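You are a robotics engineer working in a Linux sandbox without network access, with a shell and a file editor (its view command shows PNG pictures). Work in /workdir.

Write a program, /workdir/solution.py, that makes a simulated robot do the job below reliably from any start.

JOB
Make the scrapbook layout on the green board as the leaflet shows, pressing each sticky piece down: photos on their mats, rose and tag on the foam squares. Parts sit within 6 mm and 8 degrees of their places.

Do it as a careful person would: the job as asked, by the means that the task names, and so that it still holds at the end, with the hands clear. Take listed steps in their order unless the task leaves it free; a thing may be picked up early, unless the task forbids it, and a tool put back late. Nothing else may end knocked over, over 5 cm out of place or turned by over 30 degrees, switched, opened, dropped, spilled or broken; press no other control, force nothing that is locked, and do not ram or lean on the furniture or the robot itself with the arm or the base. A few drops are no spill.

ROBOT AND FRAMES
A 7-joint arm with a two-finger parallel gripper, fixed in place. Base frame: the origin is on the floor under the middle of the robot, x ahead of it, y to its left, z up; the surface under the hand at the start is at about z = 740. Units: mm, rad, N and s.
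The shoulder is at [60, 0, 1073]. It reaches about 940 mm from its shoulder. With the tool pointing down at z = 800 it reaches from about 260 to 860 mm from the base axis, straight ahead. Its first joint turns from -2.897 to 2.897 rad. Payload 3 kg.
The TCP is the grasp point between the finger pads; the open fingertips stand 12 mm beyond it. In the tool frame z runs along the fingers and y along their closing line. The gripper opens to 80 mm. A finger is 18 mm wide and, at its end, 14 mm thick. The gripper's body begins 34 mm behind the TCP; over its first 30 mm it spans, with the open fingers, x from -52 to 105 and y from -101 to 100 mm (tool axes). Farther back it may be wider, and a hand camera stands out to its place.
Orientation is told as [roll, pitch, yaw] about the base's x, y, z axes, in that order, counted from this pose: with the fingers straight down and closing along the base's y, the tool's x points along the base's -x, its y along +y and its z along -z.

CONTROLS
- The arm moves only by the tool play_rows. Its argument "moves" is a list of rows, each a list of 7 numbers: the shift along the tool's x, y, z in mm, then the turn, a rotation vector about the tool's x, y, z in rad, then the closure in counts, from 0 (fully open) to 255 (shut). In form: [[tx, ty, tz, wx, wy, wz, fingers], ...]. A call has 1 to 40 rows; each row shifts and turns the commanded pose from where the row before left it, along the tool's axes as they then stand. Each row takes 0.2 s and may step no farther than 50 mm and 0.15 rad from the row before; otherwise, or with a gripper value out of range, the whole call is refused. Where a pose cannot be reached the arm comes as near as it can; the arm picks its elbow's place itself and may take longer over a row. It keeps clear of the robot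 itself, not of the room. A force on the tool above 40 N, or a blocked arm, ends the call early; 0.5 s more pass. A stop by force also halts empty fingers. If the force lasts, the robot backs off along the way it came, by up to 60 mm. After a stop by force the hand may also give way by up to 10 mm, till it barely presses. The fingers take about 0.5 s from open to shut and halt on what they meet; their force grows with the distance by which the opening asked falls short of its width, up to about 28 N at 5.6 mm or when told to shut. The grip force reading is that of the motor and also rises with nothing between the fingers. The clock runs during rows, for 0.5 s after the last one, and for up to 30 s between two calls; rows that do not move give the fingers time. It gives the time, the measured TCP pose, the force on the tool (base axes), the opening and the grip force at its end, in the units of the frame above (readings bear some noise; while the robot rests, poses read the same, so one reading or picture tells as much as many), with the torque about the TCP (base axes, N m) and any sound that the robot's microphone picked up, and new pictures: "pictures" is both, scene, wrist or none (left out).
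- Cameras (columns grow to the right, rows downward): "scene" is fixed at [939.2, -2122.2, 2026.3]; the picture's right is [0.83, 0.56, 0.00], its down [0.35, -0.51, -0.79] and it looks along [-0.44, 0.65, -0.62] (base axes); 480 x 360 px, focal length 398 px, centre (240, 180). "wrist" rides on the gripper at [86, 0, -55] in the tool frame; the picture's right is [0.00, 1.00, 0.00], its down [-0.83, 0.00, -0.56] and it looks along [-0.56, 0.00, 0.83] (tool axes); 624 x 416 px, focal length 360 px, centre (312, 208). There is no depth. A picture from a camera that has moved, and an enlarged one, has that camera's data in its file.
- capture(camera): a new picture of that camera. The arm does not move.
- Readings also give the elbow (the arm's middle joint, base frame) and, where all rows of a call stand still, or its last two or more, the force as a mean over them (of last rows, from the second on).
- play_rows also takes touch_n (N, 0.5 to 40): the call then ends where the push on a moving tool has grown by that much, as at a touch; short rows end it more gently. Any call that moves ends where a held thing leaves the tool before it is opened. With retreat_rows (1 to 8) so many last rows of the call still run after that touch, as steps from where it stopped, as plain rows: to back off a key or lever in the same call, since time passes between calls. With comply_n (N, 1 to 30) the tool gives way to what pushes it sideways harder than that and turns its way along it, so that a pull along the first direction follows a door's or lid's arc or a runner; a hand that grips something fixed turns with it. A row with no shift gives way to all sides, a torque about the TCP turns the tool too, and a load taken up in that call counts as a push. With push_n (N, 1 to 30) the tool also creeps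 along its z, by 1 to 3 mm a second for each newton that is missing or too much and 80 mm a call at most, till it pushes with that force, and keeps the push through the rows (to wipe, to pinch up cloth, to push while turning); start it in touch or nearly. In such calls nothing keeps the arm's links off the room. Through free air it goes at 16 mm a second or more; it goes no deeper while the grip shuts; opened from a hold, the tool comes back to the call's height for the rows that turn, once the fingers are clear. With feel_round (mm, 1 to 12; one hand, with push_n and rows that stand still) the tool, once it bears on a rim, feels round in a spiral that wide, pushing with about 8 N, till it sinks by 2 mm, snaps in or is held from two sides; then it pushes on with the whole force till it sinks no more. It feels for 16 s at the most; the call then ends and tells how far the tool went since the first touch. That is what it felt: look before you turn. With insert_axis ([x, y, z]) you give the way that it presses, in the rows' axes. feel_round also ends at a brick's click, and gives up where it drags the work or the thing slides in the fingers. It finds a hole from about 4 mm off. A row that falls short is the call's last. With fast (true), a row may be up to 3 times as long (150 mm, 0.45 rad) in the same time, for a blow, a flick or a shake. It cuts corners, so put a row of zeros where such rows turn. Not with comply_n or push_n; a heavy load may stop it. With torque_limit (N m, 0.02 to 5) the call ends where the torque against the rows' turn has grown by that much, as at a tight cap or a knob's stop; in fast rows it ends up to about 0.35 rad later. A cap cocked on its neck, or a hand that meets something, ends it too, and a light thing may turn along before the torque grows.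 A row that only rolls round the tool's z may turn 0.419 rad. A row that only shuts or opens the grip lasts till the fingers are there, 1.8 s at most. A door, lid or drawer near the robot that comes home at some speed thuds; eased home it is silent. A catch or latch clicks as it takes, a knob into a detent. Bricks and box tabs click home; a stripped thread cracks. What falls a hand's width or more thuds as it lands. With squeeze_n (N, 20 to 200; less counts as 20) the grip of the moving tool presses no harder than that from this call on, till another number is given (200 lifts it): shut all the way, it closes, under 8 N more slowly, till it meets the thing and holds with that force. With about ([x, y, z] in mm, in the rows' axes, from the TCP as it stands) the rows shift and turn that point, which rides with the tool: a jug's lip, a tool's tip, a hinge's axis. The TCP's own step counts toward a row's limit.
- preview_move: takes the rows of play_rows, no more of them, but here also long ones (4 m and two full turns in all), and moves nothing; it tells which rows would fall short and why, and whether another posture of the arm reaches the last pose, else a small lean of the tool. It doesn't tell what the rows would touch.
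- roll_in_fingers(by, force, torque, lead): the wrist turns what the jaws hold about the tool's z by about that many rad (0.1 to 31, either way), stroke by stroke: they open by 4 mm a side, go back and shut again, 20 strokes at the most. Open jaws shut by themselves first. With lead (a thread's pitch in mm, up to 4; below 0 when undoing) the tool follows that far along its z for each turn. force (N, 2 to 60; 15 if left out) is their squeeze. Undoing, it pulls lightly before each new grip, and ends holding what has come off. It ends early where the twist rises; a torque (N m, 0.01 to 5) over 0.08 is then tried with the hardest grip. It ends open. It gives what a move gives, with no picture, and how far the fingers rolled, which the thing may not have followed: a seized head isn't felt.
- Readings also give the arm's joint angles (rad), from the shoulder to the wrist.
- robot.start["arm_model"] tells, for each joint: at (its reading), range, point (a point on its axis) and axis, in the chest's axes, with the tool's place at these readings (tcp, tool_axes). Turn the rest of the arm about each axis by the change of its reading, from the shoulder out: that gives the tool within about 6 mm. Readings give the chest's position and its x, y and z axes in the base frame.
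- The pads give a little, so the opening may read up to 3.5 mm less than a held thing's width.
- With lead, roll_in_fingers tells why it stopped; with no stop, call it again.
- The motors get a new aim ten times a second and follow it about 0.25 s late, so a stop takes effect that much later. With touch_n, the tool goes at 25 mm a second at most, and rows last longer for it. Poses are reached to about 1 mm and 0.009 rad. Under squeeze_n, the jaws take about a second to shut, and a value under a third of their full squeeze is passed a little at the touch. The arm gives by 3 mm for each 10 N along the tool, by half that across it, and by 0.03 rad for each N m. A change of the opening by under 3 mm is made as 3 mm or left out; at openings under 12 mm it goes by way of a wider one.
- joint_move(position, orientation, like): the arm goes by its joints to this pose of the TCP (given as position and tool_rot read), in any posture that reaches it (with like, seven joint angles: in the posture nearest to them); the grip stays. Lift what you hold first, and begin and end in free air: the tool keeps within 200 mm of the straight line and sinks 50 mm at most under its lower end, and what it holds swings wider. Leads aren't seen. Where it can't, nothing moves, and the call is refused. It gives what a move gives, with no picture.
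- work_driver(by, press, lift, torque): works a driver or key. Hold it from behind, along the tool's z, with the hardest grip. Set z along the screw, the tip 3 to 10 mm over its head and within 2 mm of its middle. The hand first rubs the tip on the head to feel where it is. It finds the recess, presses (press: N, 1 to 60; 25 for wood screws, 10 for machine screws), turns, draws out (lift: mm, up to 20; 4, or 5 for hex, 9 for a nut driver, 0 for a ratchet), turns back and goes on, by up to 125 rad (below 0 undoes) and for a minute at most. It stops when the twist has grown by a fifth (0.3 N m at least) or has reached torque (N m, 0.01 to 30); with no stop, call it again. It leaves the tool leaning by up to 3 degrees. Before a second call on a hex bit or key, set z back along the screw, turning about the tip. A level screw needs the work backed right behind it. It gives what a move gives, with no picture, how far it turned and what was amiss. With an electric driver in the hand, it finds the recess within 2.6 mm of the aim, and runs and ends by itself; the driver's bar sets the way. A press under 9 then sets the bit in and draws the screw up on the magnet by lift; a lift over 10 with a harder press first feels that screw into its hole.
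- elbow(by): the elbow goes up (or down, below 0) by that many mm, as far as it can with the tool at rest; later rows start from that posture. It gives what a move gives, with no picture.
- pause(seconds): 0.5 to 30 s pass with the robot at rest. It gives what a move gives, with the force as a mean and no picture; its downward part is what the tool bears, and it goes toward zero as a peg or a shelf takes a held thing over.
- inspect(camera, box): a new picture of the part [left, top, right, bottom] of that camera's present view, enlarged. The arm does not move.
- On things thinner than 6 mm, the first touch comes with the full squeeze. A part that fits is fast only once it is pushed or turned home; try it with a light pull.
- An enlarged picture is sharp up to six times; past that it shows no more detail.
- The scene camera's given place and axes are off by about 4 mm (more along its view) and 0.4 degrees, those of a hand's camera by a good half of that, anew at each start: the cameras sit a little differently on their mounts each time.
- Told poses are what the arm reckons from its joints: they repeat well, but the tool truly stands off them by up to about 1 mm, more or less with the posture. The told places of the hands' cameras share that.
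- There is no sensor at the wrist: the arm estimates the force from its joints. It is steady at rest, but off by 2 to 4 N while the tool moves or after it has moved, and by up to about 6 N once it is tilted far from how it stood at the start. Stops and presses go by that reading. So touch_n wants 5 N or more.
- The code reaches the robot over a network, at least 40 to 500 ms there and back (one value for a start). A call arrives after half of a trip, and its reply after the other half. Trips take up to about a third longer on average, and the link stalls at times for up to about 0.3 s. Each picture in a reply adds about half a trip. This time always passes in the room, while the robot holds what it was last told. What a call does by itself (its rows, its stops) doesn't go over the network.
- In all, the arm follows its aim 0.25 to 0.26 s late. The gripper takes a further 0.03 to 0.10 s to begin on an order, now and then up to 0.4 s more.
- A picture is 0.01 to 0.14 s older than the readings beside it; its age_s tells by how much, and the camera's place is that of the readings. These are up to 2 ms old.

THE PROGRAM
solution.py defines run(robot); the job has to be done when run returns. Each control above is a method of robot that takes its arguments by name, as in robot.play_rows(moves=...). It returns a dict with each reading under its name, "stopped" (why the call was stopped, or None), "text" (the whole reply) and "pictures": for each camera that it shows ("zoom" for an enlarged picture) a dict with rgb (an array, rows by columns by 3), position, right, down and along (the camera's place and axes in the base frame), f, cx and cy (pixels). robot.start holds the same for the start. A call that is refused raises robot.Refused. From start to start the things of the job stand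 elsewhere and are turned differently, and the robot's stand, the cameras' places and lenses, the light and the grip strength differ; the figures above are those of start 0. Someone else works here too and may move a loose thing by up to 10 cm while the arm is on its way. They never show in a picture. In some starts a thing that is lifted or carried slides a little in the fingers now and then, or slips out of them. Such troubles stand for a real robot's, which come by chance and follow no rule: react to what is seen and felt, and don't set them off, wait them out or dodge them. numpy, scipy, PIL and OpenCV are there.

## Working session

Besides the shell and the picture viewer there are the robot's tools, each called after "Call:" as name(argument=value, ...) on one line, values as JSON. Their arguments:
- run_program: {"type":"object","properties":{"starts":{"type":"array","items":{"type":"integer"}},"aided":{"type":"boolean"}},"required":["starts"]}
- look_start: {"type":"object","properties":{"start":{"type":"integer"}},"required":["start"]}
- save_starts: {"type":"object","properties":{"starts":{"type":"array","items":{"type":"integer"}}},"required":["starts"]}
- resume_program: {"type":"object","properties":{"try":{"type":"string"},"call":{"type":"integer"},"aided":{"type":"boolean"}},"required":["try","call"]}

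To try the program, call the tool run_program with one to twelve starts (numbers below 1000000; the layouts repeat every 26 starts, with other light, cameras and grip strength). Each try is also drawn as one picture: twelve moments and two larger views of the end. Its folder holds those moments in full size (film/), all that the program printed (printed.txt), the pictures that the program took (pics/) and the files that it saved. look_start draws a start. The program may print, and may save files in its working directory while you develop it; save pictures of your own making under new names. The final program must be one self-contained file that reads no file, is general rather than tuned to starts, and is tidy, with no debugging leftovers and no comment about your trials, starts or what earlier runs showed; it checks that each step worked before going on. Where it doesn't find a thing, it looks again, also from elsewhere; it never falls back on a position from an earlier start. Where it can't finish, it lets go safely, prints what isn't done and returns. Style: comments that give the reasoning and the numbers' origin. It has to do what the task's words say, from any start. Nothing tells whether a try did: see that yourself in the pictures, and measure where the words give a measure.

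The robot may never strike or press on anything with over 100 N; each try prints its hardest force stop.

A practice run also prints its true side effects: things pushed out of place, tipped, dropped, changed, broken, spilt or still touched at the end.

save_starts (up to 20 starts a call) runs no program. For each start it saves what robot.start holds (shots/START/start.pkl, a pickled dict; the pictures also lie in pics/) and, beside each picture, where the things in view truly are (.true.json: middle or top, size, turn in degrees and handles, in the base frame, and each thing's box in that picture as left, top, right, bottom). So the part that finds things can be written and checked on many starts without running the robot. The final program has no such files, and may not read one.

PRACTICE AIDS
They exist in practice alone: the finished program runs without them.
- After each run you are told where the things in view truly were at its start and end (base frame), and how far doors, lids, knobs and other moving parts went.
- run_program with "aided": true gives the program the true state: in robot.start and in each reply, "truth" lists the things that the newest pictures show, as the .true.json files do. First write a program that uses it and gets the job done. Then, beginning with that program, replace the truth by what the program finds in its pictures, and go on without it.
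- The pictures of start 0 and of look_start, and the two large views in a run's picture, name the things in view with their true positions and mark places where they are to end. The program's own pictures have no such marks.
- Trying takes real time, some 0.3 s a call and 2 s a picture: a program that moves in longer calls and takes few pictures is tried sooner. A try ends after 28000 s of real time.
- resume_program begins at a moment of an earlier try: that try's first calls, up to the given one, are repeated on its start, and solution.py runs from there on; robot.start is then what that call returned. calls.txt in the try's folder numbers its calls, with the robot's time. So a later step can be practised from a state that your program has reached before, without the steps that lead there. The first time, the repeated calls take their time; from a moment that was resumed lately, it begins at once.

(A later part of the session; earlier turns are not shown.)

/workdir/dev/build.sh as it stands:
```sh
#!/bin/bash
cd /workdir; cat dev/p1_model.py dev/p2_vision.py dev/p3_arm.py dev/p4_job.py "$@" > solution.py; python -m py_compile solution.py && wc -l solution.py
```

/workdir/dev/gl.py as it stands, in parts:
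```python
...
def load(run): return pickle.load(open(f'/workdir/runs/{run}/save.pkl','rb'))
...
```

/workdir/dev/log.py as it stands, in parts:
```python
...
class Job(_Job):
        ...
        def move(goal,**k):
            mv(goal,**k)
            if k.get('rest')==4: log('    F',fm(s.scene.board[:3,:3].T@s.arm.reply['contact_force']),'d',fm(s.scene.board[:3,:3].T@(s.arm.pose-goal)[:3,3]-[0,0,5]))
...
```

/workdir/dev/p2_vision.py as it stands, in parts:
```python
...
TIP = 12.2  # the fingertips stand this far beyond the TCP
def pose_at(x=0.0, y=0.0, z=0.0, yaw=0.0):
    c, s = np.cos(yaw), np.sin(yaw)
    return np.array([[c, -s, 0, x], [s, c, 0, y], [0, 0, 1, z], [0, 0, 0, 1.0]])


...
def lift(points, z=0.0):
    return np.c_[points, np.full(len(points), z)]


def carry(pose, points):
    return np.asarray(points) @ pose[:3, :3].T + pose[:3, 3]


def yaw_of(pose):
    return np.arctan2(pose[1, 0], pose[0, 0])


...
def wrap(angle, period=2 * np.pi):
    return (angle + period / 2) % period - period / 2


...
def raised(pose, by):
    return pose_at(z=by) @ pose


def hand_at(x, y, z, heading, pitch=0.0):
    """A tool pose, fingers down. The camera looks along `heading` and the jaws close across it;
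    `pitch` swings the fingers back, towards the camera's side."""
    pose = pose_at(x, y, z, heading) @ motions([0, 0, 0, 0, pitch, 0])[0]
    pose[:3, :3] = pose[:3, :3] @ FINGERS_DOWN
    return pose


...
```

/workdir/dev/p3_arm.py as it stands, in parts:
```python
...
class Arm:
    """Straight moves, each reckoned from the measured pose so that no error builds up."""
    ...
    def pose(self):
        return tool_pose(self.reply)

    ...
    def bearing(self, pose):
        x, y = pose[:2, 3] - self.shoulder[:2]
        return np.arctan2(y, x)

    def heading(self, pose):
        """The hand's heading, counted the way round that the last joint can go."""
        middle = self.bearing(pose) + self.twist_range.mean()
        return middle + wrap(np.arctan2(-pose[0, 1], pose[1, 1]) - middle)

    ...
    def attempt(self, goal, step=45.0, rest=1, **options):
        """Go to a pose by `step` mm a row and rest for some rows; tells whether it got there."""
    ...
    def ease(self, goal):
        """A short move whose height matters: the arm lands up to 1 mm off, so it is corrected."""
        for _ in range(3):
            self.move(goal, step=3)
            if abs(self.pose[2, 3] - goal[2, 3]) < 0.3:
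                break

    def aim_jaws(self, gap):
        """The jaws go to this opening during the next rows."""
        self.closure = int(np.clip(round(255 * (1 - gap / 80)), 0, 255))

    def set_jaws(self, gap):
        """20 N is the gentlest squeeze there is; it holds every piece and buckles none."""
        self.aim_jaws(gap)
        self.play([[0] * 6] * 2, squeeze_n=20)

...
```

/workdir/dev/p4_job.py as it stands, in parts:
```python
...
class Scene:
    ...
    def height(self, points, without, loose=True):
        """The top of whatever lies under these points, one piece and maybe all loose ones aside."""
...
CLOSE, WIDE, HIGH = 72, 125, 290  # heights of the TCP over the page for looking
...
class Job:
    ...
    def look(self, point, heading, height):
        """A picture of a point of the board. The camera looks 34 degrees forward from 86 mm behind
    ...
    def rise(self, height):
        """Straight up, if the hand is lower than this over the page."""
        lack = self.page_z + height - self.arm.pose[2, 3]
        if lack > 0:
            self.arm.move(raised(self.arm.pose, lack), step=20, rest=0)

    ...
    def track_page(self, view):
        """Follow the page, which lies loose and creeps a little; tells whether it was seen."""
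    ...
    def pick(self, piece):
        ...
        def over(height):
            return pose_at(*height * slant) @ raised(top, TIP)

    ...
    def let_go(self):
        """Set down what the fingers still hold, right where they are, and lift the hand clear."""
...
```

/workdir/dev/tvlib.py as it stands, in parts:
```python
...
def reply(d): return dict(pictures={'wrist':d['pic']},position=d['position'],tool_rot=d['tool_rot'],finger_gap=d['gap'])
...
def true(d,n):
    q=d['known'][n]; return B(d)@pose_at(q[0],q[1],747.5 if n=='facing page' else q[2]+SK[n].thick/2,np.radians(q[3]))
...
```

```bash
cd /workdir && for i in 010_start0; do cat runs/$i/printed.txt | cut -c1-150 | head -70; tail -30 runs/$i/solution.py | cut -c1-220; done
```

```text
   TRUE grey photo mat [  5.4 -45.6 781. ] 0.0 0 [780.0, 782.0] {}
   TRUE facing page [ -0.2  -0.4 747. ] 0.0 0 [746.0, 747.0] {}
   TRUE grey photo mat [  4.7 -44.9 748. ] 0.0 0 [747.0, 749.0] {}
   TRUE facing page [ -0.2  -0.4 747. ] 0.0 0 [746.0, 747.0] {}
grip [  4.5 -46.2 760.2] [-1.1, 1.3, 0.4] 56.8 
lift [  4.5 -45.9 764.2] [-2.6, -0.5, -1.5] 56.8 
   TRUE grey photo mat [  4.7 -44.9 753. ] 0.0 0 [752.0, 754.0] {}
   TRUE facing page [ -0.2  -0.4 747. ] 0.0 0 [746.0, 747.0] {}
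lift [  4.9 -45.2 785.3] [-1.8, 0.2, -0.2] 56.8 
   TRUE grey photo mat [  4.7 -44.9 774. ] 0.0 0 [773.0, 775.0] {}
   TRUE facing page [ -0.2  -0.4 747. ] 0.0 0 [746.0, 747.0] {}
press 3 [  5.1 -45.5 761.6] [-2.1, 0.2, 2.4] 0.0 
   TRUE grey photo mat [  4.7 -44.9 748. ] 0.0 0 [747.0, 749.0] {}
   TRUE facing page [ -0.2  -0.4 747. ] 0.0 0 [746.0, 747.0] {}
grip [  4.9 -45.9 759.9] [-1.5, 0.2, 0.0] 56.8 
lift [  4.9 -46.2 764.3] [-1.0, -1.6, -2.5] 56.8 
   TRUE grey photo mat [  4.7 -44.9 753. ] 0.0 0 [752.0, 754.0] {}
   TRUE facing page [ -0.2  -0.4 751. ] 0.0 0 [750.0, 752.0] {}
lift [  4.8 -45.5 785.9] [-2.1, 0.5, -2.7] 56.8 
   TRUE grey photo mat [  4.7 -44.9 774. ] 0.0 0 [773.0, 776.0] {}
   TRUE facing page [  0.5   0.4 773. ] 0.0 0 [772.0, 774.0] {}
press 8 [  5.7 -45.  761.5] [-2.1, -0.8, 5.8] 0.0 
   TRUE grey photo mat [  4.7 -44.9 748. ] 0.0 0 [747.0, 749.0] {}
   TRUE facing page [ -0.2  -0.4 747. ] 0.0 0 [746.0, 747.0] {}
grip [  4.7 -45.9 761.4] [-0.7, -0.4, 2.8] 0.0 
lift [  4.6 -46.2 765. ] [-0.5, 0.2, -0.8] 0.0 
   TRUE grey photo mat [ -0.9 -44.9 748. ] 0.0 0 [747.0, 749.0] {}
   TRUE facing page [ -5.2   0.4 747. ] 0.0 0 [746.0, 747.0] {}
lift [  4.6 -46.  786. ] [-0.5, 0.1, -1.5] 0.0 
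   TRUE grey photo mat [ -0.9 -44.9 748. ] 0.0 0 [747.0, 749.0] {}
   TRUE facing page [ -5.2   0.4 747. ] 0.0 0 [746.0, 747.0] {}
press 15 [ -0.7 -44.5 761.4] [-3.6, -2.5, 13.6] 0.0 
   TRUE grey photo mat [ -1.6 -44.2 748. ] 0.0 0 [747.0, 749.0] {}
   TRUE facing page [ -5.9   1.1 747. ] 0.0 0 [746.0, 747.0] {}
grip [ -1.  -44.1 759.6] [-1.5, 0.4, 0.7] 56.8 
lift [ -0.8 -44.4 764.7] [-1.6, 0.1, -2.6] 56.8 
   TRUE grey photo mat [ -0.9 -44.9 754. ] 0.0 0 [752.0, 755.0] {}
   TRUE facing page [ -5.2   0.4 752. ] 0.0 0 [751.0, 753.0] {}
lift [ -1.  -44.1 785.7] [-1.2, 0.6, -3.0] 56.8 
   TRUE grey photo mat [ -1.6 -44.2 775. ] 0.0 0 [774.0, 776.0] {}
   TRUE facing page [ -5.9   1.1 773. ] 0.0 0 [772.0, 774.0] {}
press 30 [ -0.7 -43.3 761.1] [-4.4, -4.7, 28.5] 0.0 
   TRUE grey photo mat [ -0.9 -43.5 748. ] 0.0 0 [747.0, 749.0] {}
   TRUE facing page [ -5.2   1.8 747. ] 0.0 0 [746.0, 747.0] {}
grip [  0.2 -43.6 759.9] [-1.9, 0.8, 0.7] 56.8 
lift [  0.3 -44.  764.1] [-1.9, -0.3, -1.5] 56.8 
   TRUE grey photo mat [  0.5 -43.5 752. ] 0.0 0 [751.0, 753.0] {}
   TRUE facing page [ -4.5   1.1 751. ] 0.0 0 [749.0, 752.0] {}
lift [ -0.2 -43.1 786. ] [-1.8, 0.2, -1.6] 56.8 
   TRUE grey photo mat [ -0.2 -42.8 774. ] 0.0 0 [773.0, 775.0] {}
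   TRUE facing page [ -4.5   2.5 772. ] 0.0 0 [771.0, 773.0] {}
        r=s.go(*t,810,**pk); s.tr(r,n)
    def press(s,n,F,dwell=2,off=(0,0),pics=True):
        h,t,sz,th,base,ax=P[n]; t=np.array(t)+s.page+off
        s.A.grip=255
        s.go(*t,800); z=759.7+base+th
        s.go(*t,z+3)
        s.go(*t,z-F/2.5,step=2); r=s.hold(255,dwell); s.st('press %g'%F,r)
        r=s.go(*t,z+3,step=3); s.st('release',r)
        r=s.go(*t,810,**(dict(pictures='wrist') if pics else {})); s.tr(r,n)
    def shove(s,n,d,by=4):
        h,t,sz,th,base,ax=P[n]; t=np.array(t)+s.page; d=np.array(d); e=abs(d@sz)/2+14
        s.A.grip=255
        s.go(*(t-d*(e+4)),800); s.go(*(t-d*(e+4)),760.2+base)
        r=s.go(*(t-d*(e-by)),760.2+base,step=2); s.st('shove',r)
        s.go(*(t-d*(e+4)),760.2+base)
        r=s.go(*t,810,pictures='wrist'); s.tr(r,n)
def run(robot):
    x=X(robot,(339.4,410.1),-45); A=x.A
    x.st=lambda tag,r: print(tag,(x.B.T@(np.array(r['position'])-x.c)).round(1),r['contact_force'],r['finger_gap'],(r['stopped'] or '')[:30]) if tag[:3] in('pre','lif','gri') else None
    n='grey photo mat'
    x.move(n,pics=False)
    for F,dw in ((0,0),(3,2),(8,2),(15,5),(30,15)):
        if F: x.press(n,F,dw,pics=False)
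        A.grip=cnt(68); t=np.array(P[n][1])+x.page
        x.go(*t,800); x.go(*t,763); r=x.go(*t,760.0)
        r=x.go(*t,760.0-(r['position'][2]-760.1))
        r=x.hold(255,squeeze_n=200); x.st('grip',r)
        for z in (764,785):
            r=x.go(*t,z,step=3,pictures='wrist'); x.st('lift',r); x.tr(r,n)
        x.go(*t,760.4,step=3); x.hold(cnt(68)); x.go(*t,800)
```

```bash
cd /workdir && cat > dev/bond.py <<'EOF'


_Job=Job
TN={'red mat':'red photo mat','grey mat':'grey photo mat','letter P':'letter p tile','letter A':'letter a tile','letter R':'letter r tile','letter K':'letter k tile','left foam square':'large foam square','right foam square':'large foam square','tag':'journaling tag','rose':'chipboard rose'}
class Job(_Job):
    def tr(s,piece):
        T=s.robot.capture(camera='wrist')['truth']; pg=[t for t in T if t['name']=='facing page'][0]
        c=[t for t in T if t['name']==TN.get(piece.name,piece.name)]
        return np.array(pg['centre']),np.array(min(c,key=lambda t:norm(piece.pose[:3,3]-t['centre']))['centre']) if c else np.zeros(3)
    def bonded(s,piece):
        arm=s.arm; keep=piece.pose.copy(); ct=s.carry_to; s.carry_to=lambda *a,**k:None
        try: s.pick(piece)
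        except Trouble as e: print('   pick failed',e); s.in_hand=None; s.let_go(); return None
        finally: del s.carry_to
        p=arm.pose; a=s.tr(piece); arm.attempt(raised(p,0.5),step=1); arm.attempt(pose_at(4,0,0.5)@p,step=1); b=s.tr(piece); arm.attempt(raised(p,0.5),step=1); arm.attempt(raised(p,5),step=1); c=s.tr(piece)
        print('  ',piece.name,'side: page',b[0]-a[0],'piece',b[1]-a[1],'| up: page',c[0]-a[0],'piece',c[1]-a[1])
        arm.attempt(raised(p,0.5),step=1); arm.set_jaws(s.in_hand.width+6); s.in_hand=None; piece.pose=keep; s.rise(40)
        return norm(b[0]-a[0])>2
    def lay(s,piece):
        _Job.lay(s,piece); ok=s.bonded(piece)
        s.arm.set_jaws(80); s.track_page(s.look(piece.pose[:3,3],s.arm.heading(s.arm.pose),CLOSE))
        if ok is False:
            piece.stuck=None; _Job.lay(s,piece)
EOF
dev/build.sh dev/bond.py
```

```text
1120 solution.py
```

Call:
run_program(starts=[116], aided=true)

```text
start 116: the program ran to its end; ended at 685 s after 523 calls; force stops 0; side effects: none; picture: runs/017_start116/film.png
truly, at the start (base frame, mm): grey photo mat middle [570.0, 430.0, 754.0], turned -90.0 degrees; azalea photo middle [570.0, 325.0, 754.0], turned -90.0 degrees; red photo mat middle [465.0, 425.0, 754.0], turned -90.0 degrees; lake photo middle [370.0, 425.0, 754.0], turned -90.0 degrees; large foam square middle [465.0, 315.0, 755.0], turned -90.0 degrees; chipboard rose middle [375.0, 320.0, 754.0], turned -90.0 degrees; journaling tag middle [390.0, -225.0, 754.0], turned -90.0 degrees; facing page middle [480.0, 100.0, 747.0], turned -90.0 degrees; green project board middle [480.0, 100.0, 746.0], turned -90.0 degrees
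truly, at the end (base frame, mm): grey photo mat middle [435.0, 86.0, 748.0], turned -90.0 degrees; azalea photo middle [435.0, 87.0, 750.0], turned -90.0 degrees; red photo mat middle [398.0, 1.0, 749.0], turned -91.0 degrees; lake photo middle [397.0, -2.0, 750.0], turned -90.0 degrees; chipboard rose middle [464.0, 142.0, 753.0], turned -90.0 degrees; journaling tag middle [453.0, -4.0, 753.0], turned -90.0 degrees; leaf sprig middle [395.0, 154.0, 748.0], turned -92.0 degrees; letter p tile middle [524.0, 94.0, 749.0], turned -90.0 degrees; letter a tile middle [521.0, 52.0, 749.0], turned -91.0 degrees; letter r tile middle [522.0, 10.0, 749.0], turned -89.0 degrees; letter k tile middle [522.0, -34.0, 749.0], turned -90.0 degrees; facing page middle [480.0, 91.0, 747.0], turned -90.0 degrees; green project board middle [480.0, 100.0, 746.0], turned -90.0 degrees; scrapbook layout leaflet middle [773.0, 211.0, 873.0], turned -95.0 degrees
   red mat side: page [0. 0. 0.] piece [ 4. -1.  1.] | up: page [-1.  0.  0.] piece [0. 0. 5.]
   grey mat side: page [ 0. -2.  0.] piece [ 1. -2.  0.] | up: page [ 0. -2.  0.] piece [ 1. -2.  0.]
   pick failed the fingers missed it
   azalea photo side: page [0. 0. 0.] piece [0. 0. 0.] | up: page [0. 0. 0.] piece [0. 0. 0.]
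   leaf sprig side: page [ 3. -1.  0.] piece [4. 0. 1.] | up: page [-1. -1.  4.] piece [0. 0. 7.]
   letter P side: page [0. 0. 0.] piece [5. 0. 1.] | up: page [0. 0. 0.] piece [1. 1. 5.]
   letter A side: page [2. 0. 0.] piece [4. 0. 1.] | up: page [2. 0. 0.] piece [0. 0. 4.]
   letter R side: page [0. 0. 0.] piece [5. 1. 1.] | up: page [0. 0. 0.] piece [0. 1. 4.]
   letter K side: page [0. 0. 0.] piece [ 3. -1.  1.] | up: page [0. 0. 0.] piece [-1.  0.  4.]
   left foam square side: page [0. 0. 0.] piece [ 3. -1.  0.] | up: page [0. 0. 0.] piece [0. 0. 5.]
   right foam square side: page [0. 0. 0.] piece [4. 0. 0.] | up: page [0. 0. 0.] piece [0. 0. 5.]
   tag side: page [0. 0. 0.] piece [4. 0. 1.] | up: page [0. 0. 0.] piece [0. 0. 6.]
   rose side: page [0. 0. 0.] piece [4. 0. 1.] | up: page [0. 0. 0.] piece [0. 0. 5.]
All pieces are pressed down on their places.
```

```bash
cd /workdir
sed -n 18,45p runs/017_start116/calls.txt | tr '\n' ';'; ls runs/017_start116/pics | grep png | sed -n 8,16p | tr '\n' ' '
```

```text
18 27.5 s capture;19 29.7 s play_rows;20 29.8 s capture;21 41.5 s play_rows;22 41.6 s capture;23 42.9 s play_rows;24 44.5 s play_rows;25 45.5 s play_rows;26 46.4 s play_rows;27 47.4 s play_rows;28 49.0 s play_rows;29 50.1 s play_rows;30 54.3 s play_rows;31 54.4 s capture;32 55.8 s play_rows;33 57.2 s play_rows;34 58.4 s play_rows;35 59.4 s play_rows;36 60.3 s play_rows;37 60.4 s capture;38 64.6 s play_rows;39 66.0 s play_rows;40 68.3 s play_rows;41 69.5 s play_rows;42 70.6 s play_rows;43 73.7 s play_rows;44 74.5 s play_rows;45 75.7 s play_rows;022_wrist.png 024_wrist.png 027_wrist.png 038_wrist.png 045_wrist.png 059_wrist.png 063_wrist.png 066_wrist.png 074_wrist.png 
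```

```bash
cd /workdir && cat > dev/tilt.py <<'EOF'


def mkarm(robot):
    arm=Arm.__new__(Arm); arm.robot,arm.reply,arm.closure=robot,robot.play_rows(moves=[[0]*7]),0
    arm.shoulder=np.array([60,0,1073.]); arm.twist_range=np.array([-2.077,3.648]); return arm
def run(robot):
    T={}
    def tr():
        T.update({t['name']:t for t in robot.capture(camera='wrist')['truth']}); return np.array(T[n]['centre']),np.array(T['facing page']['centre'])
    n='red photo mat'; tr(); arm=mkarm(robot); h=arm.heading(arm.pose); d=[1]
    print(T[n],h)
    def shove():
        a=tr(); x,y,_=a[0]; s=d[0]; d[0]=-s; hh=0.0
        arm.set_jaws(0); arm.move(hand_at(x-s*42,y,790,hh)); arm.ease(hand_at(x-s*42,y,748.2+TIP,hh)); arm.move(hand_at(x-s*34,y,748.2+TIP,hh),step=1)
        arm.move(hand_at(x-s*42,y,748.2+TIP,hh),step=2); arm.move(hand_at(x,y,800,hh)); b=tr(); print('   shove piece',b[0]-a[0],'page',b[1]-a[1],'rel',b[0]-b[1])
    def press(depth,secs,slant):
        x,y,z=tr()[0]; top=hand_at(x,y,749.5+TIP,0.0); sl=carry(pose_at(yaw=arm.bearing(top)),(slant,0,1)); over=lambda k: pose_at(*k*sl)@top
        arm.set_jaws(0); arm.move(over(6),step=25); arm.move(over(-depth),step=2.5,rest=4); r=arm.reply
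        if secs: robot.pause(seconds=secs)
        print('press',depth,secs,slant,r['contact_force'],'%.1f'%(arm.pose[2,3]-TIP),[l for l in r['text'].split('\n') if 'sound' in l or 'click' in l]); arm.move(over(12),step=5); arm.move(raised(top,40))
    shove(); shove()
    for a in ((5,0,0.15),(5,0,0),(2,3,0),(5,3,0.15),(9,3,0.15)):
        press(*a); shove(); shove()
EOF
dev/build.sh dev/tilt.py
```

```text
1120 solution.py
```

Call:
resume_program(try="017_start116", call=37, aided=true)

```text
start 116: the program ran to its end; ended at 244 s after 137 calls; force stops 0; side effects: none; picture: runs/018_start116/film.png
truly, at the start (base frame, mm): grey photo mat middle [570.0, 430.0, 754.0], turned -90.0 degrees; azalea photo middle [570.0, 325.0, 754.0], turned -90.0 degrees; red photo mat middle [465.0, 425.0, 754.0], turned -90.0 degrees; lake photo middle [370.0, 425.0, 754.0], turned -90.0 degrees; large foam square middle [465.0, 315.0, 755.0], turned -90.0 degrees; chipboard rose middle [375.0, 320.0, 754.0], turned -90.0 degrees; journaling tag middle [390.0, -225.0, 754.0], turned -90.0 degrees; facing page middle [480.0, 100.0, 747.0], turned -90.0 degrees; green project board middle [480.0, 100.0, 746.0], turned -90.0 degrees
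truly, at the end (base frame, mm): red photo mat middle [406.0, 6.0, 748.0], turned -89.0 degrees; large foam square middle [365.0, -115.0, 755.0], turned -90.0 degrees; journaling tag middle [390.0, -225.0, 754.0], turned -90.0 degrees; leaf sprig middle [460.0, -140.0, 754.0], turned -90.0 degrees; green project board middle [480.0, 100.0, 746.0], turned -90.0 degrees; facing page middle [486.0, 100.0, 747.0], turned -90.0 degrees; scrapbook layout leaflet middle [773.0, 211.0, 873.0], turned -95.0 degrees
{'name': 'red photo mat', 'centre': [398.0, 6.0, 748.0], 'size': [84.0, 58.0, 2.0], 'yaw': -90.0, 'tilt': 0, 'foot_top_z': [747.0, 749.0]} 1.5619999999999998
   shove piece [4. 1. 0.] page [0. 0. 0.] rel [-78. -93.   1.]
   shove piece [-3.  0.  0.] page [0. 0. 0.] rel [-81. -93.   1.]
press 5 0 0.15 [-2.8, 2.0, 16.8] 749.4 []
   shove piece [ 4. -1.  0.] page [3. 0. 0.] rel [-80. -94.   1.]
   shove piece [-3.  0.  0.] page [-2.  0.  0.] rel [-81. -94.   1.]
press 5 0 0 [-3.1, 2.8, 16.2] 749.4 []
   shove piece [4. 0. 0.] page [3. 0. 0.] rel [-80. -94.   1.]
   shove piece [-4.  0.  0.] page [-3.  0.  0.] rel [-81. -94.   1.]
press 2 3 0 [0.4, 5.3, 8.2] 749.7 []
   shove piece [ 4. -1.  0.] page [3. 0. 0.] rel [-80. -95.   1.]
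   shove piece [-3.  1.  0.] page [-2.  0.  0.] rel [-81. -94.   1.]
press 5 3 0.15 [0.9, 3.6, 15.7] 749.3 []
   shove piece [ 5. -1.  0.] page [4. 1. 0.] rel [-80. -95.   1.]
   shove piece [-4.  1.  0.] page [-3.  0.  0.] rel [-81. -94.   1.]
press 9 3 0.15 [0.6, -0.9, 30.3] 749.5 []
   shove piece [5. 0. 0.] page [4. 1. 0.] rel [-80. -95.   1.]
   shove piece [-3.  0.  0.] page [-3. -1.  0.] rel [-80. -94.   1.]
```

```bash
cd /workdir
cat > dev/bond.py <<'EOF'


_Job=Job
TN={'red mat':'red photo mat','grey mat':'grey photo mat','letter P':'letter p tile','letter A':'letter a tile','letter R':'letter r tile','letter K':'letter k tile','left foam square':'large foam square','right foam square':'large foam square','tag':'journaling tag','rose':'chipboard rose'}
class Job(_Job):
    def tr(s,piece):
        T=s.robot.capture(camera='wrist')['truth']; pg=[t for t in T if t['name']=='facing page'][0]
        c=[t for t in T if t['name']==TN.get(piece.name,piece.name)]
        return np.array(pg['centre']),np.array(min(c,key=lambda t:norm(piece.pose[:3,3]-t['centre']))['centre']) if c else np.zeros(3)
    def bonded(s,piece):
        arm,sc=s.arm,s.scene; z=piece.pose[2,3]-1.3; opts=[]
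        for q in range(4):
            f=pose_at(*piece.pose[:2,3],0,yaw_of(piece.pose)+q*np.pi/2); own=carry(inv(f)@piece.pose,lift(piece.sketch.rim)); e=own[abs(own[:,1])<14,0].max()
            pts=carry(f,lift(np.stack(np.meshgrid(np.linspace(e,e+24,12),np.linspace(-15,15,12)),-1).reshape(-1,2)))
            if sc.height(pts,piece).max()<z-0.4: opts.append(((inv(sc.board)@sc.page)[:2,3]@(inv(sc.board)@f)[:2,0]*-1,f,e))
        if not opts: print('  ',piece.name,'no room'); return
        _,f,e=min(opts,key=lambda o:o[0]); h=yaw_of(f); h=min((h,h+np.pi),key=lambda a:abs(wrap(a-yaw_of(sc.board)-0.75*np.pi)))
        at=lambda d,up=0: hand_at(*carry(f,(e+9+d,0,0))[:2],z+TIP+up,h)
        arm.move(at(4,50)); a=s.tr(piece); arm.move(at(4,6),step=20); arm.ease(at(4)); arm.move(at(-5),step=1); arm.move(at(4),step=2); arm.move(at(4,50),step=20); b=s.tr(piece)
        print('  ',piece.name,'page',(b[0]-a[0])[:2],'piece',(b[1]-a[1])[:2] if a[1].any() and b[1].any() else '?')
    def lay(s,piece):
        _Job.lay(s,piece); s.bonded(piece)
        s.arm.set_jaws(80); s.track_page(s.look(piece.pose[:3,3],s.arm.heading(s.arm.pose),CLOSE))
EOF
dev/build.sh dev/bond.py
```

```text
1120 solution.py
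```

Call:
run_program(starts=[116,137], aided=true)

```text
start 116: the program ran to its end; ended at 738 s after 530 calls; force stops 0; side effects: none; picture: runs/019_start116/film.png
truly, at the start (base frame, mm): grey photo mat middle [570.0, 430.0, 754.0], turned -90.0 degrees; azalea photo middle [570.0, 325.0, 754.0], turned -90.0 degrees; red photo mat middle [465.0, 425.0, 754.0], turned -90.0 degrees; lake photo middle [370.0, 425.0, 754.0], turned -90.0 degrees; large foam square middle [465.0, 315.0, 755.0], turned -90.0 degrees; chipboard rose middle [375.0, 320.0, 754.0], turned -90.0 degrees; journaling tag middle [390.0, -225.0, 754.0], turned -90.0 degrees; facing page middle [480.0, 100.0, 747.0], turned -90.0 degrees; green project board middle [480.0, 100.0, 746.0], turned -90.0 degrees
truly, at the end (base frame, mm): grey photo mat middle [432.0, 97.0, 748.0], turned -89.0 degrees; azalea photo middle [431.0, 97.0, 750.0], turned -89.0 degrees; red photo mat middle [396.0, -3.0, 748.0], turned -90.0 degrees; lake photo middle [393.0, 7.0, 750.0], turned -90.0 degrees; chipboard rose middle [458.0, 153.0, 753.0], turned -90.0 degrees; journaling tag middle [456.0, 7.0, 753.0], turned -89.0 degrees; leaf sprig middle [389.0, 163.0, 748.0], turned -91.0 degrees; letter p tile middle [518.0, 106.0, 749.0], turned -89.0 degrees; letter a tile middle [517.0, 64.0, 749.0], turned -90.0 degrees; letter r tile middle [518.0, 22.0, 749.0], turned -89.0 degrees; letter k tile middle [519.0, -23.0, 749.0], turned -90.0 degrees; facing page middle [475.0, 102.0, 747.0], turned -90.0 degrees; green project board middle [480.0, 100.0, 746.0], turned -90.0 degrees; scrapbook layout leaflet middle [776.0, 212.0, 873.0], turned -94.0 degrees
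   red mat page [-4.  0.] piece [-6.  1.]
   grey mat page [-6.  0.] piece [-6.  0.]
   lake photo page [-3.  0.] piece [-4.  1.]
   azalea photo page [-5.  0.] piece [-5. -1.]
   leaf sprig page [-3.  1.] piece [-4. -1.]
   letter P page [-3.  0.] piece [-3.  0.]
   letter A page [-2.  0.] piece [-3. -1.]
   letter R page [0. 0.] piece [1. 0.]
   letter K page [1. 0.] piece [1. 0.]
   left foam square page [4. 0.] piece [5. 0.]
   right foam square page [-4.  0.] piece [-6.  0.]
   tag page [1. 0.] piece [4. 0.]
   rose page [-5.  1.] piece [-5.  1.]
Not done: tag: not seen on its place in the last look

start 137: the program ran to its end; ended at 696 s after 502 calls; force stops 1, the hardest at 40 N; side effects: none; picture: runs/019_start137/film.png
truly, at the start (base frame, mm): large foam square middle [516.0, 212.0, 755.0], turned -45.0 degrees; journaling tag middle [612.0, 152.0, 754.0], turned -45.0 degrees; leaf sprig middle [601.0, 262.0, 754.0], turned -45.0 degrees; letter p tile middle [764.0, 290.0, 754.0], turned -45.0 degrees; letter a tile middle [668.0, 385.0, 754.0], turned -45.0 degrees; letter r tile middle [700.0, 226.0, 754.0], turned -45.0 degrees; letter k tile middle [716.0, 337.0, 754.0], turned -45.0 degrees
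truly, at the end (base frame, mm): grey photo mat middle [419.0, 410.0, 748.0], turned -46.0 degrees; azalea photo middle [418.0, 410.0, 750.0], turned -45.0 degrees; red photo mat middle [453.0, 319.0, 748.0], turned -47.0 degrees; lake photo middle [454.0, 319.0, 752.0], turned -46.0 degrees; large foam square middle [400.0, 470.0, 750.0], turned -46.0 degrees; large foam square middle [493.0, 359.0, 750.0], turned -45.0 degrees; chipboard rose middle [463.0, 314.0, 751.0], turned -46.0 degrees; journaling tag middle [612.0, 152.0, 754.0], turned -45.0 degrees; leaf sprig middle [342.0, 429.0, 748.0], turned -47.0 degrees; letter p tile middle [475.0, 477.0, 749.0], turned -46.0 degrees; letter a tile middle [505.0, 446.0, 749.0], turned -45.0 degrees; letter r tile middle [533.0, 416.0, 749.0], turned -46.0 degrees; letter k tile middle [564.0, 384.0, 749.0], turned -47.0 degrees; facing page middle [447.0, 445.0, 747.0], turned -46.0 degrees; green project board middle [446.0, 446.0, 746.0], turned -45.0 degrees; scrapbook layout leaflet middle [721.0, 635.0, 873.0], turned -29.0 degrees
   red mat page [-4. -4.] piece [-5. -3.]
   grey mat page [3. 2.] piece [4. 3.]
   lake photo page [-2. -3.] piece [-2. -2.]
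   azalea photo page [2. 1.] piece [1. 1.]
   leaf sprig page [3. 2.] piece [3. 3.]
   letter P page [3. 3.] piece [3. 3.]
   letter A page [-4. -3.] piece [-3. -4.]
   letter R page [ 0. -1.] piece [-1.  0.]
   letter K page [3. 1.] piece [3. 2.]
   left foam square page [-4. -3.] piece [-4. -3.]
Not done: right foam square: not found; tag: the right foam square is not down; rose: not found
```

```bash
cd /workdir
ls runs/019_start137/pics | grep -c png; ls runs/019_start137/pics | grep png | tail -62 | sed 's/_wrist.png//' | tr '\n' ' '
```

```text
131
341 351 357 363 370 373 375 382 388 397 399 401 403 410 418 421 423 429 436 442 448 451 453 460 466 474 476 478 481 483 485 487 489 491 493 495 497 499 501 503 505 508 510 512 514 516 518 520 522 524 526 529 531 534 536 538 540 542 544 546 549 551 
```

View /workdir/runs/019_start137/film.png

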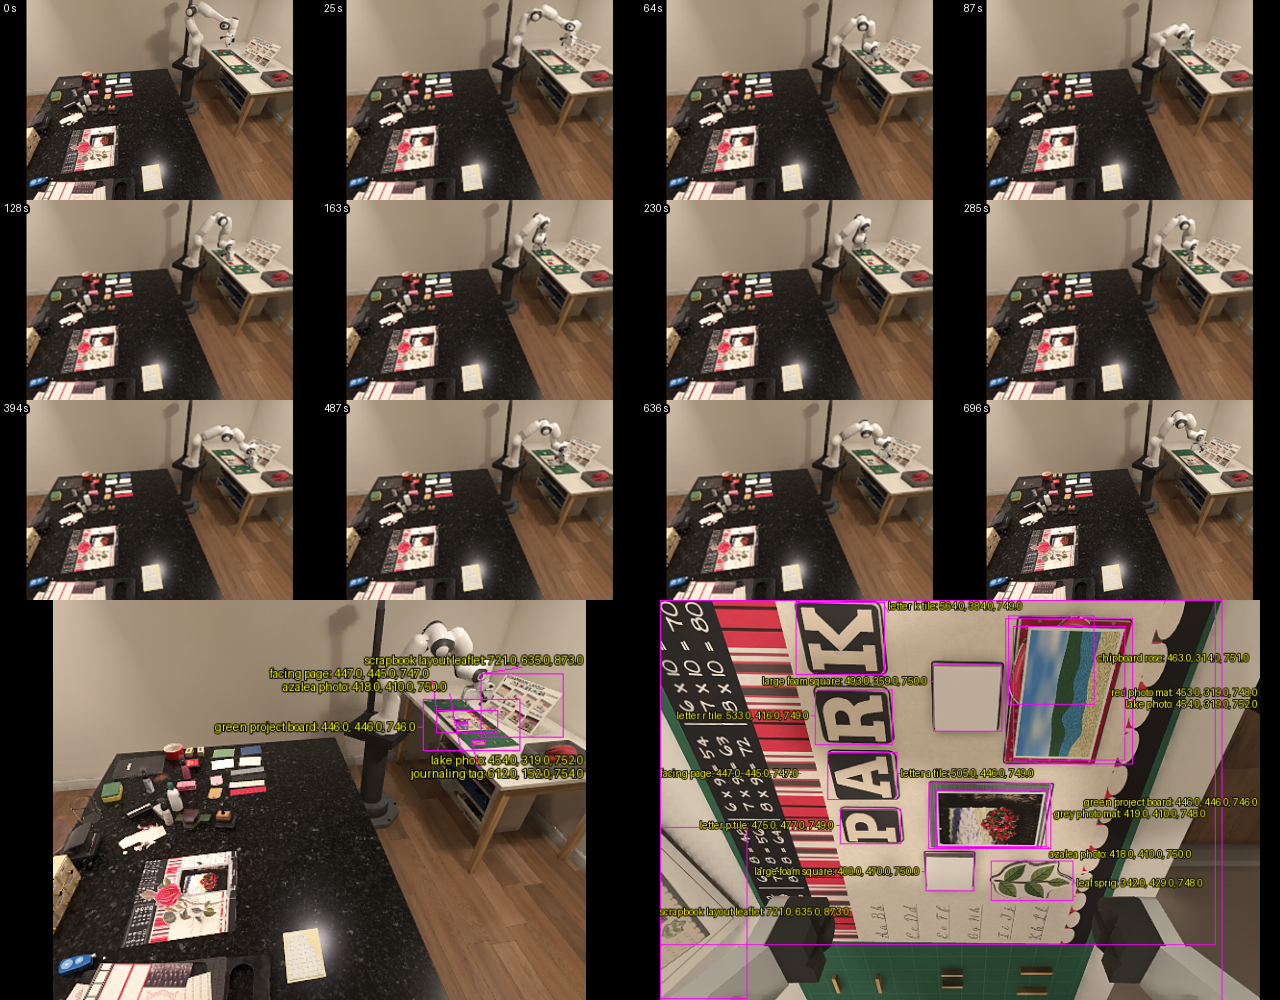

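```bash
cd /workdir && python - <<'EOF'
import json,glob
for f in glob.glob('shots/7/pics/*.true.json'):
    d=json.load(open(f)); d=d if isinstance(d,list) else d.get('things',d)
    print([ (t['name'],t.get('centre'),t.get('yaw')) for t in d if 'leaflet' in t['name'] or 'rose' in t['name']])
from PIL import Image,ImageDraw
ns=[442,448,451,453,460,466,474,476,478,481,483,485,487,489,491,493,495,497,499,501,503,505,508,510]
o=Image.new('RGB',(6*260,4*173))
for k,n in enumerate(ns):
    i=Image.open(f'runs/019_start137/pics/{n}_wrist.png').convert('RGB').resize((260,173)); ImageDraw.Draw(i).text((2,2),str(n),fill=(255,255,0)); o.paste(i,(260*(k%6),173*(k//6)))
o.save('g1.png')
EOF
grep -v -E "play_rows$|capture$" runs/019_start137/calls.txt | head
```

```text
[]
[]
```

View /workdir/g1.png

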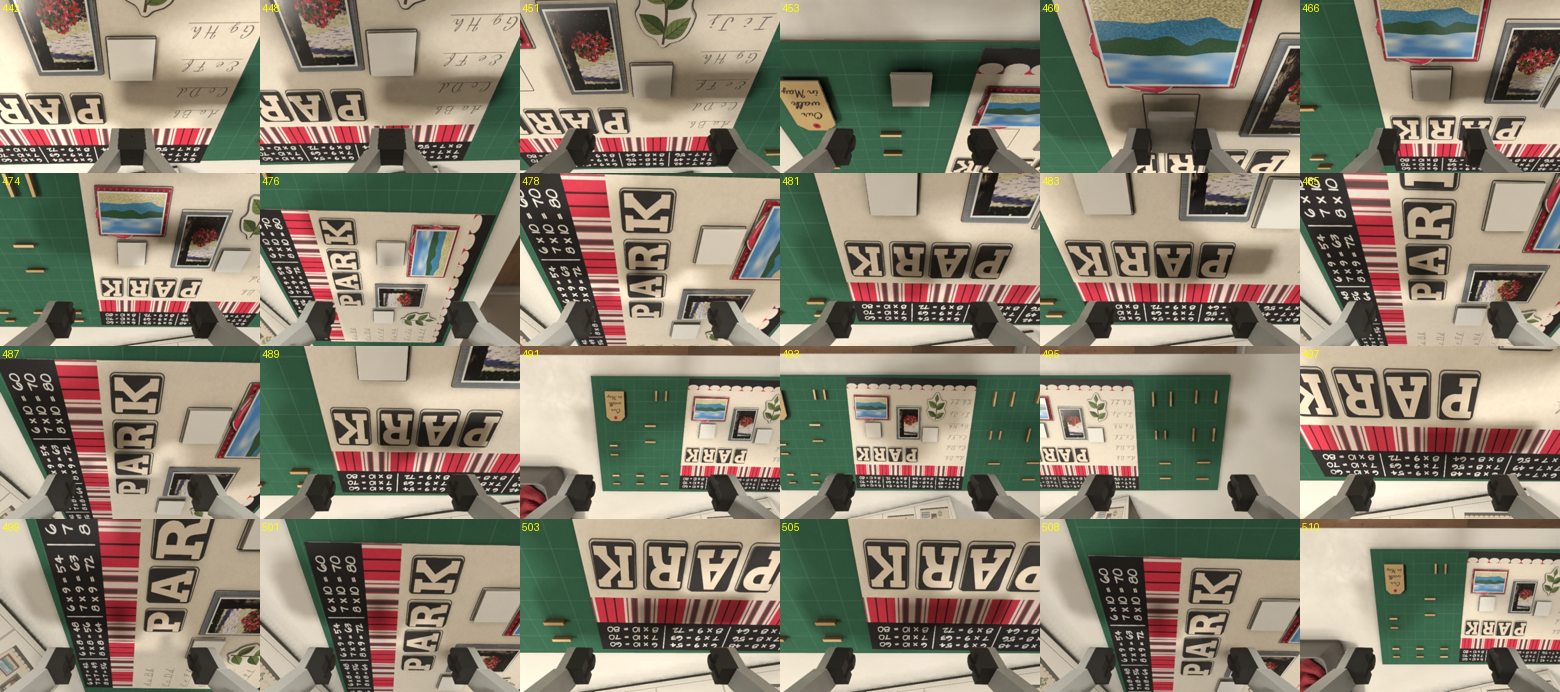

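```bash
cd /workdir && python - <<'EOF'
import glob
from PIL import Image,ImageDraw
fs=sorted(glob.glob('runs/019_start137/pics/*_wrist.png'))[5:29]
o=Image.new('RGB',(6*260,4*173))
for k,f in enumerate(fs):
    i=Image.open(f).convert('RGB').resize((260,173)); ImageDraw.Draw(i).text((2,2),f.split('/')[-1][:3],fill=(255,255,0)); o.paste(i,(260*(k%6),173*(k//6)))
o.save('g1.png')
EOF
```

```text
(no output)
```

View /workdir/g1.png

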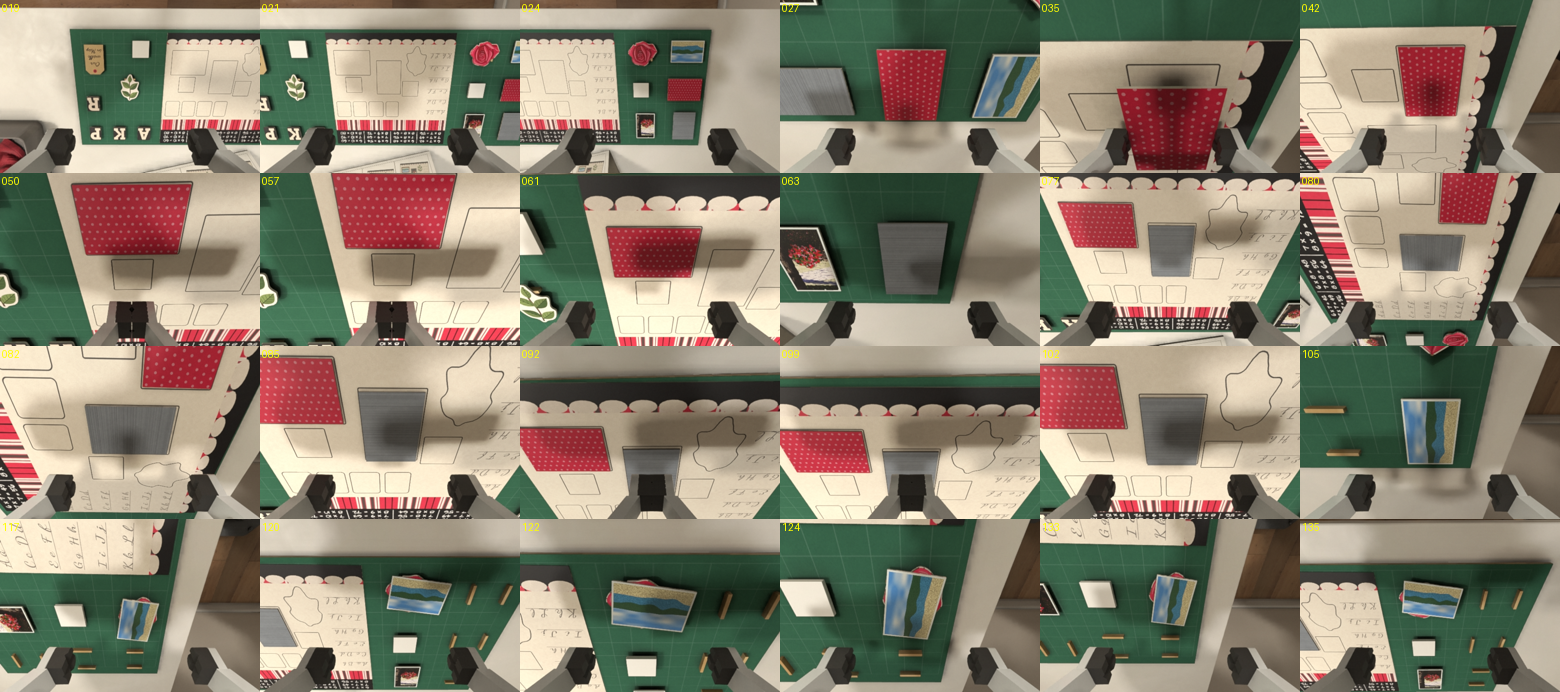

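```bash
cd /workdir
python - <<'EOF'
import glob,json,numpy as np,cv2
fs=sorted(glob.glob('runs/019_start116/pics/*_wrist.png')); ims=[]
for f in fs:
    j=json.load(open(f[:-3]+'json')); n=int(f.split('/')[-1][:3])
    if n<100: continue
    k=lambda *a:[j[x] for x in a if x in j][0]
    if not ims and n<125: print({a:b for a,b in j.items() if a!='x'}) if n==int(fs[[int(g.split('/')[-1][:3])>=100 for g in fs].index(True)].split('/')[-1][:3]) else 0
    break
EOF
```

```text
{'position': [382.7, 4.4, 865.5], 'right': [-0.0058, 1.0, -0.001], 'down': [0.8282, 0.0054, 0.5604], 'along': [0.5604, 0.0024, -0.8282], 'f': 360.4, 'cx': 312.0, 'cy': 208.0, 'age_s': 0.016}
```

```bash
cd /workdir && python - <<'EOF'
import glob,json,numpy as np,cv2
fs=sorted(glob.glob('runs/019_start116/pics/*_wrist.png')); ims=[]
ys,xs=np.meshgrid(np.arange(75,-65,-1.),np.arange(480,350,-1.)); P=np.dstack([xs,ys,np.full(xs.shape,750.)])
for f in fs:
    j=json.load(open(f[:-3]+'json')); n=int(f.split('/')[-1][:3]); d=P-j['position']; z=d@j['along']
    u=(d@j['right'])/z*j['f']+j['cx']; v=(d@j['down'])/z*j['f']+j['cy']
    ok=((u>0)&(u<624)&(v>0)&(v<416)&(z>0))[50:115,25:115].mean()
    if n<80 or ok<0.75: continue
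    im=cv2.remap(cv2.imread(f),u.astype('f4'),v.astype('f4'),1); cv2.putText(im,str(n),(2,12),0,0.45,(0,255,255),1); ims.append(im)
print(len(ims)); ims=ims[:44]
while len(ims)%11: ims.append(0*ims[0])
cv2.imwrite('g1.png',np.vstack([np.hstack(ims[i:i+11]) for i in range(0,len(ims),11)]))
EOF
```

```text
29
```

View /workdir/g1.png

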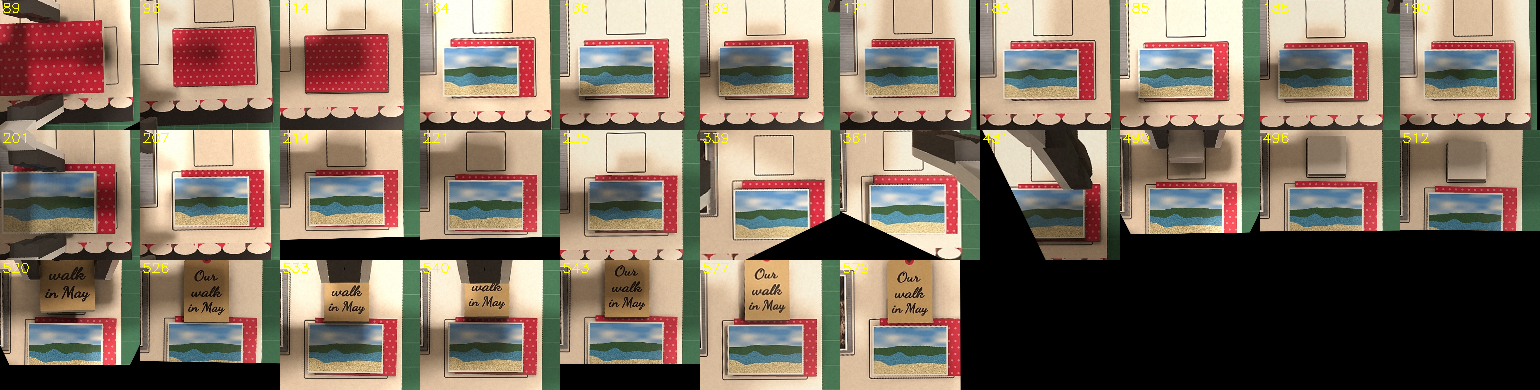

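```bash
cd /workdir
grep capture runs/013_start116/calls.txt | awk '{printf "%s ",$1}' | cut -c1-90
cat > dev/tilt.py <<'EOF'


def mkarm(robot):
    arm=Arm.__new__(Arm); arm.robot,arm.reply,arm.closure=robot,robot.play_rows(moves=[[0]*7]),0
    arm.shoulder=np.array([60,0,1073.]); arm.twist_range=np.array([-2.077,3.648]); return arm
def run(robot):
    T={}
    def tr():
        T.update({t['name']:t for t in robot.capture(camera='wrist')['truth']}); return np.array([T[n]['centre'] for n in('lake photo','red photo mat','facing page')])
    arm=mkarm(robot); h=arm.heading(arm.pose); print(tr())
    for bite in (0.4,0.7,1.0,1.3,1.6,1.9,2.1,2.3,2.5,2.8,3.1):
        a=tr(); x,y,_=a[1]; g=hand_at(x,y,751.8-bite+TIP,h)
        arm.aim_jaws(68); arm.move(raised(g,10),step=20)
        for _ in range(5):
            arm.move(g,step=3)
            if abs(arm.pose[2,3]-g[2,3])<0.15: break
        z0=arm.pose[2,3]; arm.set_jaws(0); p=arm.pose; gap=arm.gap; f=arm.reply['contact_force'][2]; arm.attempt(raised(p,5),step=2); b=tr()
        print('bite %.1f->%.1f gap %.1f F %.1f'%(751.8+TIP-z0,751.8+TIP-p[2,3],gap,f),(b-a).astype(int).tolist())
        arm.attempt(raised(p,0.5),step=2); arm.set_jaws(68); arm.move(raised(p,30))
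EOF
dev/build.sh dev/tilt.py
```

```text
2 4 12 14 16 18 20 22 28 34 41 47 53 60 66 72 79 85 91 98 104 110 117 123 129 136 142 148 
1116 solution.py
```

Call:
resume_program(try="013_start116", call=72, aided=true)

```text
start 116: the program ran to its end; ended at 260 s after 132 calls; force stops 0; side effects: none; picture: runs/020_start116/film.png
truly, at the start (base frame, mm): grey photo mat middle [570.0, 430.0, 754.0], turned -90.0 degrees; azalea photo middle [570.0, 325.0, 754.0], turned -90.0 degrees; red photo mat middle [465.0, 425.0, 754.0], turned -90.0 degrees; lake photo middle [370.0, 425.0, 754.0], turned -90.0 degrees; large foam square middle [465.0, 315.0, 755.0], turned -90.0 degrees; chipboard rose middle [375.0, 320.0, 754.0], turned -90.0 degrees; journaling tag middle [390.0, -225.0, 754.0], turned -90.0 degrees; facing page middle [480.0, 100.0, 747.0], turned -90.0 degrees; green project board middle [480.0, 100.0, 746.0], turned -90.0 degrees
truly, at the end (base frame, mm): grey photo mat middle [438.0, 95.0, 748.0], turned -90.0 degrees; red photo mat middle [401.0, 6.0, 748.0], turned -90.0 degrees; lake photo middle [401.0, 8.0, 750.0], turned -90.0 degrees; journaling tag middle [390.0, -225.0, 754.0], turned -90.0 degrees; facing page middle [483.0, 100.0, 747.0], turned -90.0 degrees; green project board middle [480.0, 100.0, 746.0], turned -90.0 degrees; scrapbook layout leaflet middle [773.0, 211.0, 873.0], turned -95.0 degrees
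[[397.   6. 750.]
 [397.   6. 748.]
 [480. 100. 747.]]
bite 0.5->0.0 gap 0.0 F 1.5 [[0, 0, 0], [0, 0, 0], [1, 0, 0]]
bite 1.0->0.1 gap 0.0 F 0.6 [[-1, 0, 0], [-1, 0, 0], [-1, 0, 0]]
bite 1.3->1.4 gap 49.0 F -0.1 [[1, 0, 0], [1, 0, 0], [0, 0, 0]]
bite 1.6->1.9 gap 49.0 F 0.1 [[0, 0, 5], [0, 0, 0], [0, 0, 0]]
bite 1.8->1.8 gap 49.0 F 1.1 [[0, -1, 6], [0, 0, 0], [0, 0, 0]]
bite 2.5->2.0 gap 49.0 F 0.9 [[0, 0, 5], [1, 0, 5], [1, 0, 0]]
bite 2.2->1.9 gap 49.0 F 0.1 [[1, 0, 5], [0, 0, 5], [0, 0, 0]]
bite 2.4->1.9 gap 49.0 F 1.2 [[2, 1, 5], [1, 0, 5], [1, 0, 0]]
bite 2.6->2.2 gap 49.0 F 4.0 [[0, 0, 5], [1, 0, 0], [0, 0, 0]]
bite 3.3->2.0 gap 49.0 F 2.1 [[0, 0, 5], [1, 0, 0], [1, 0, 0]]
bite 3.5->3.4 gap 57.0 F 1.5 [[0, 0, 5], [1, 0, 5], [1, 0, 3]]
```

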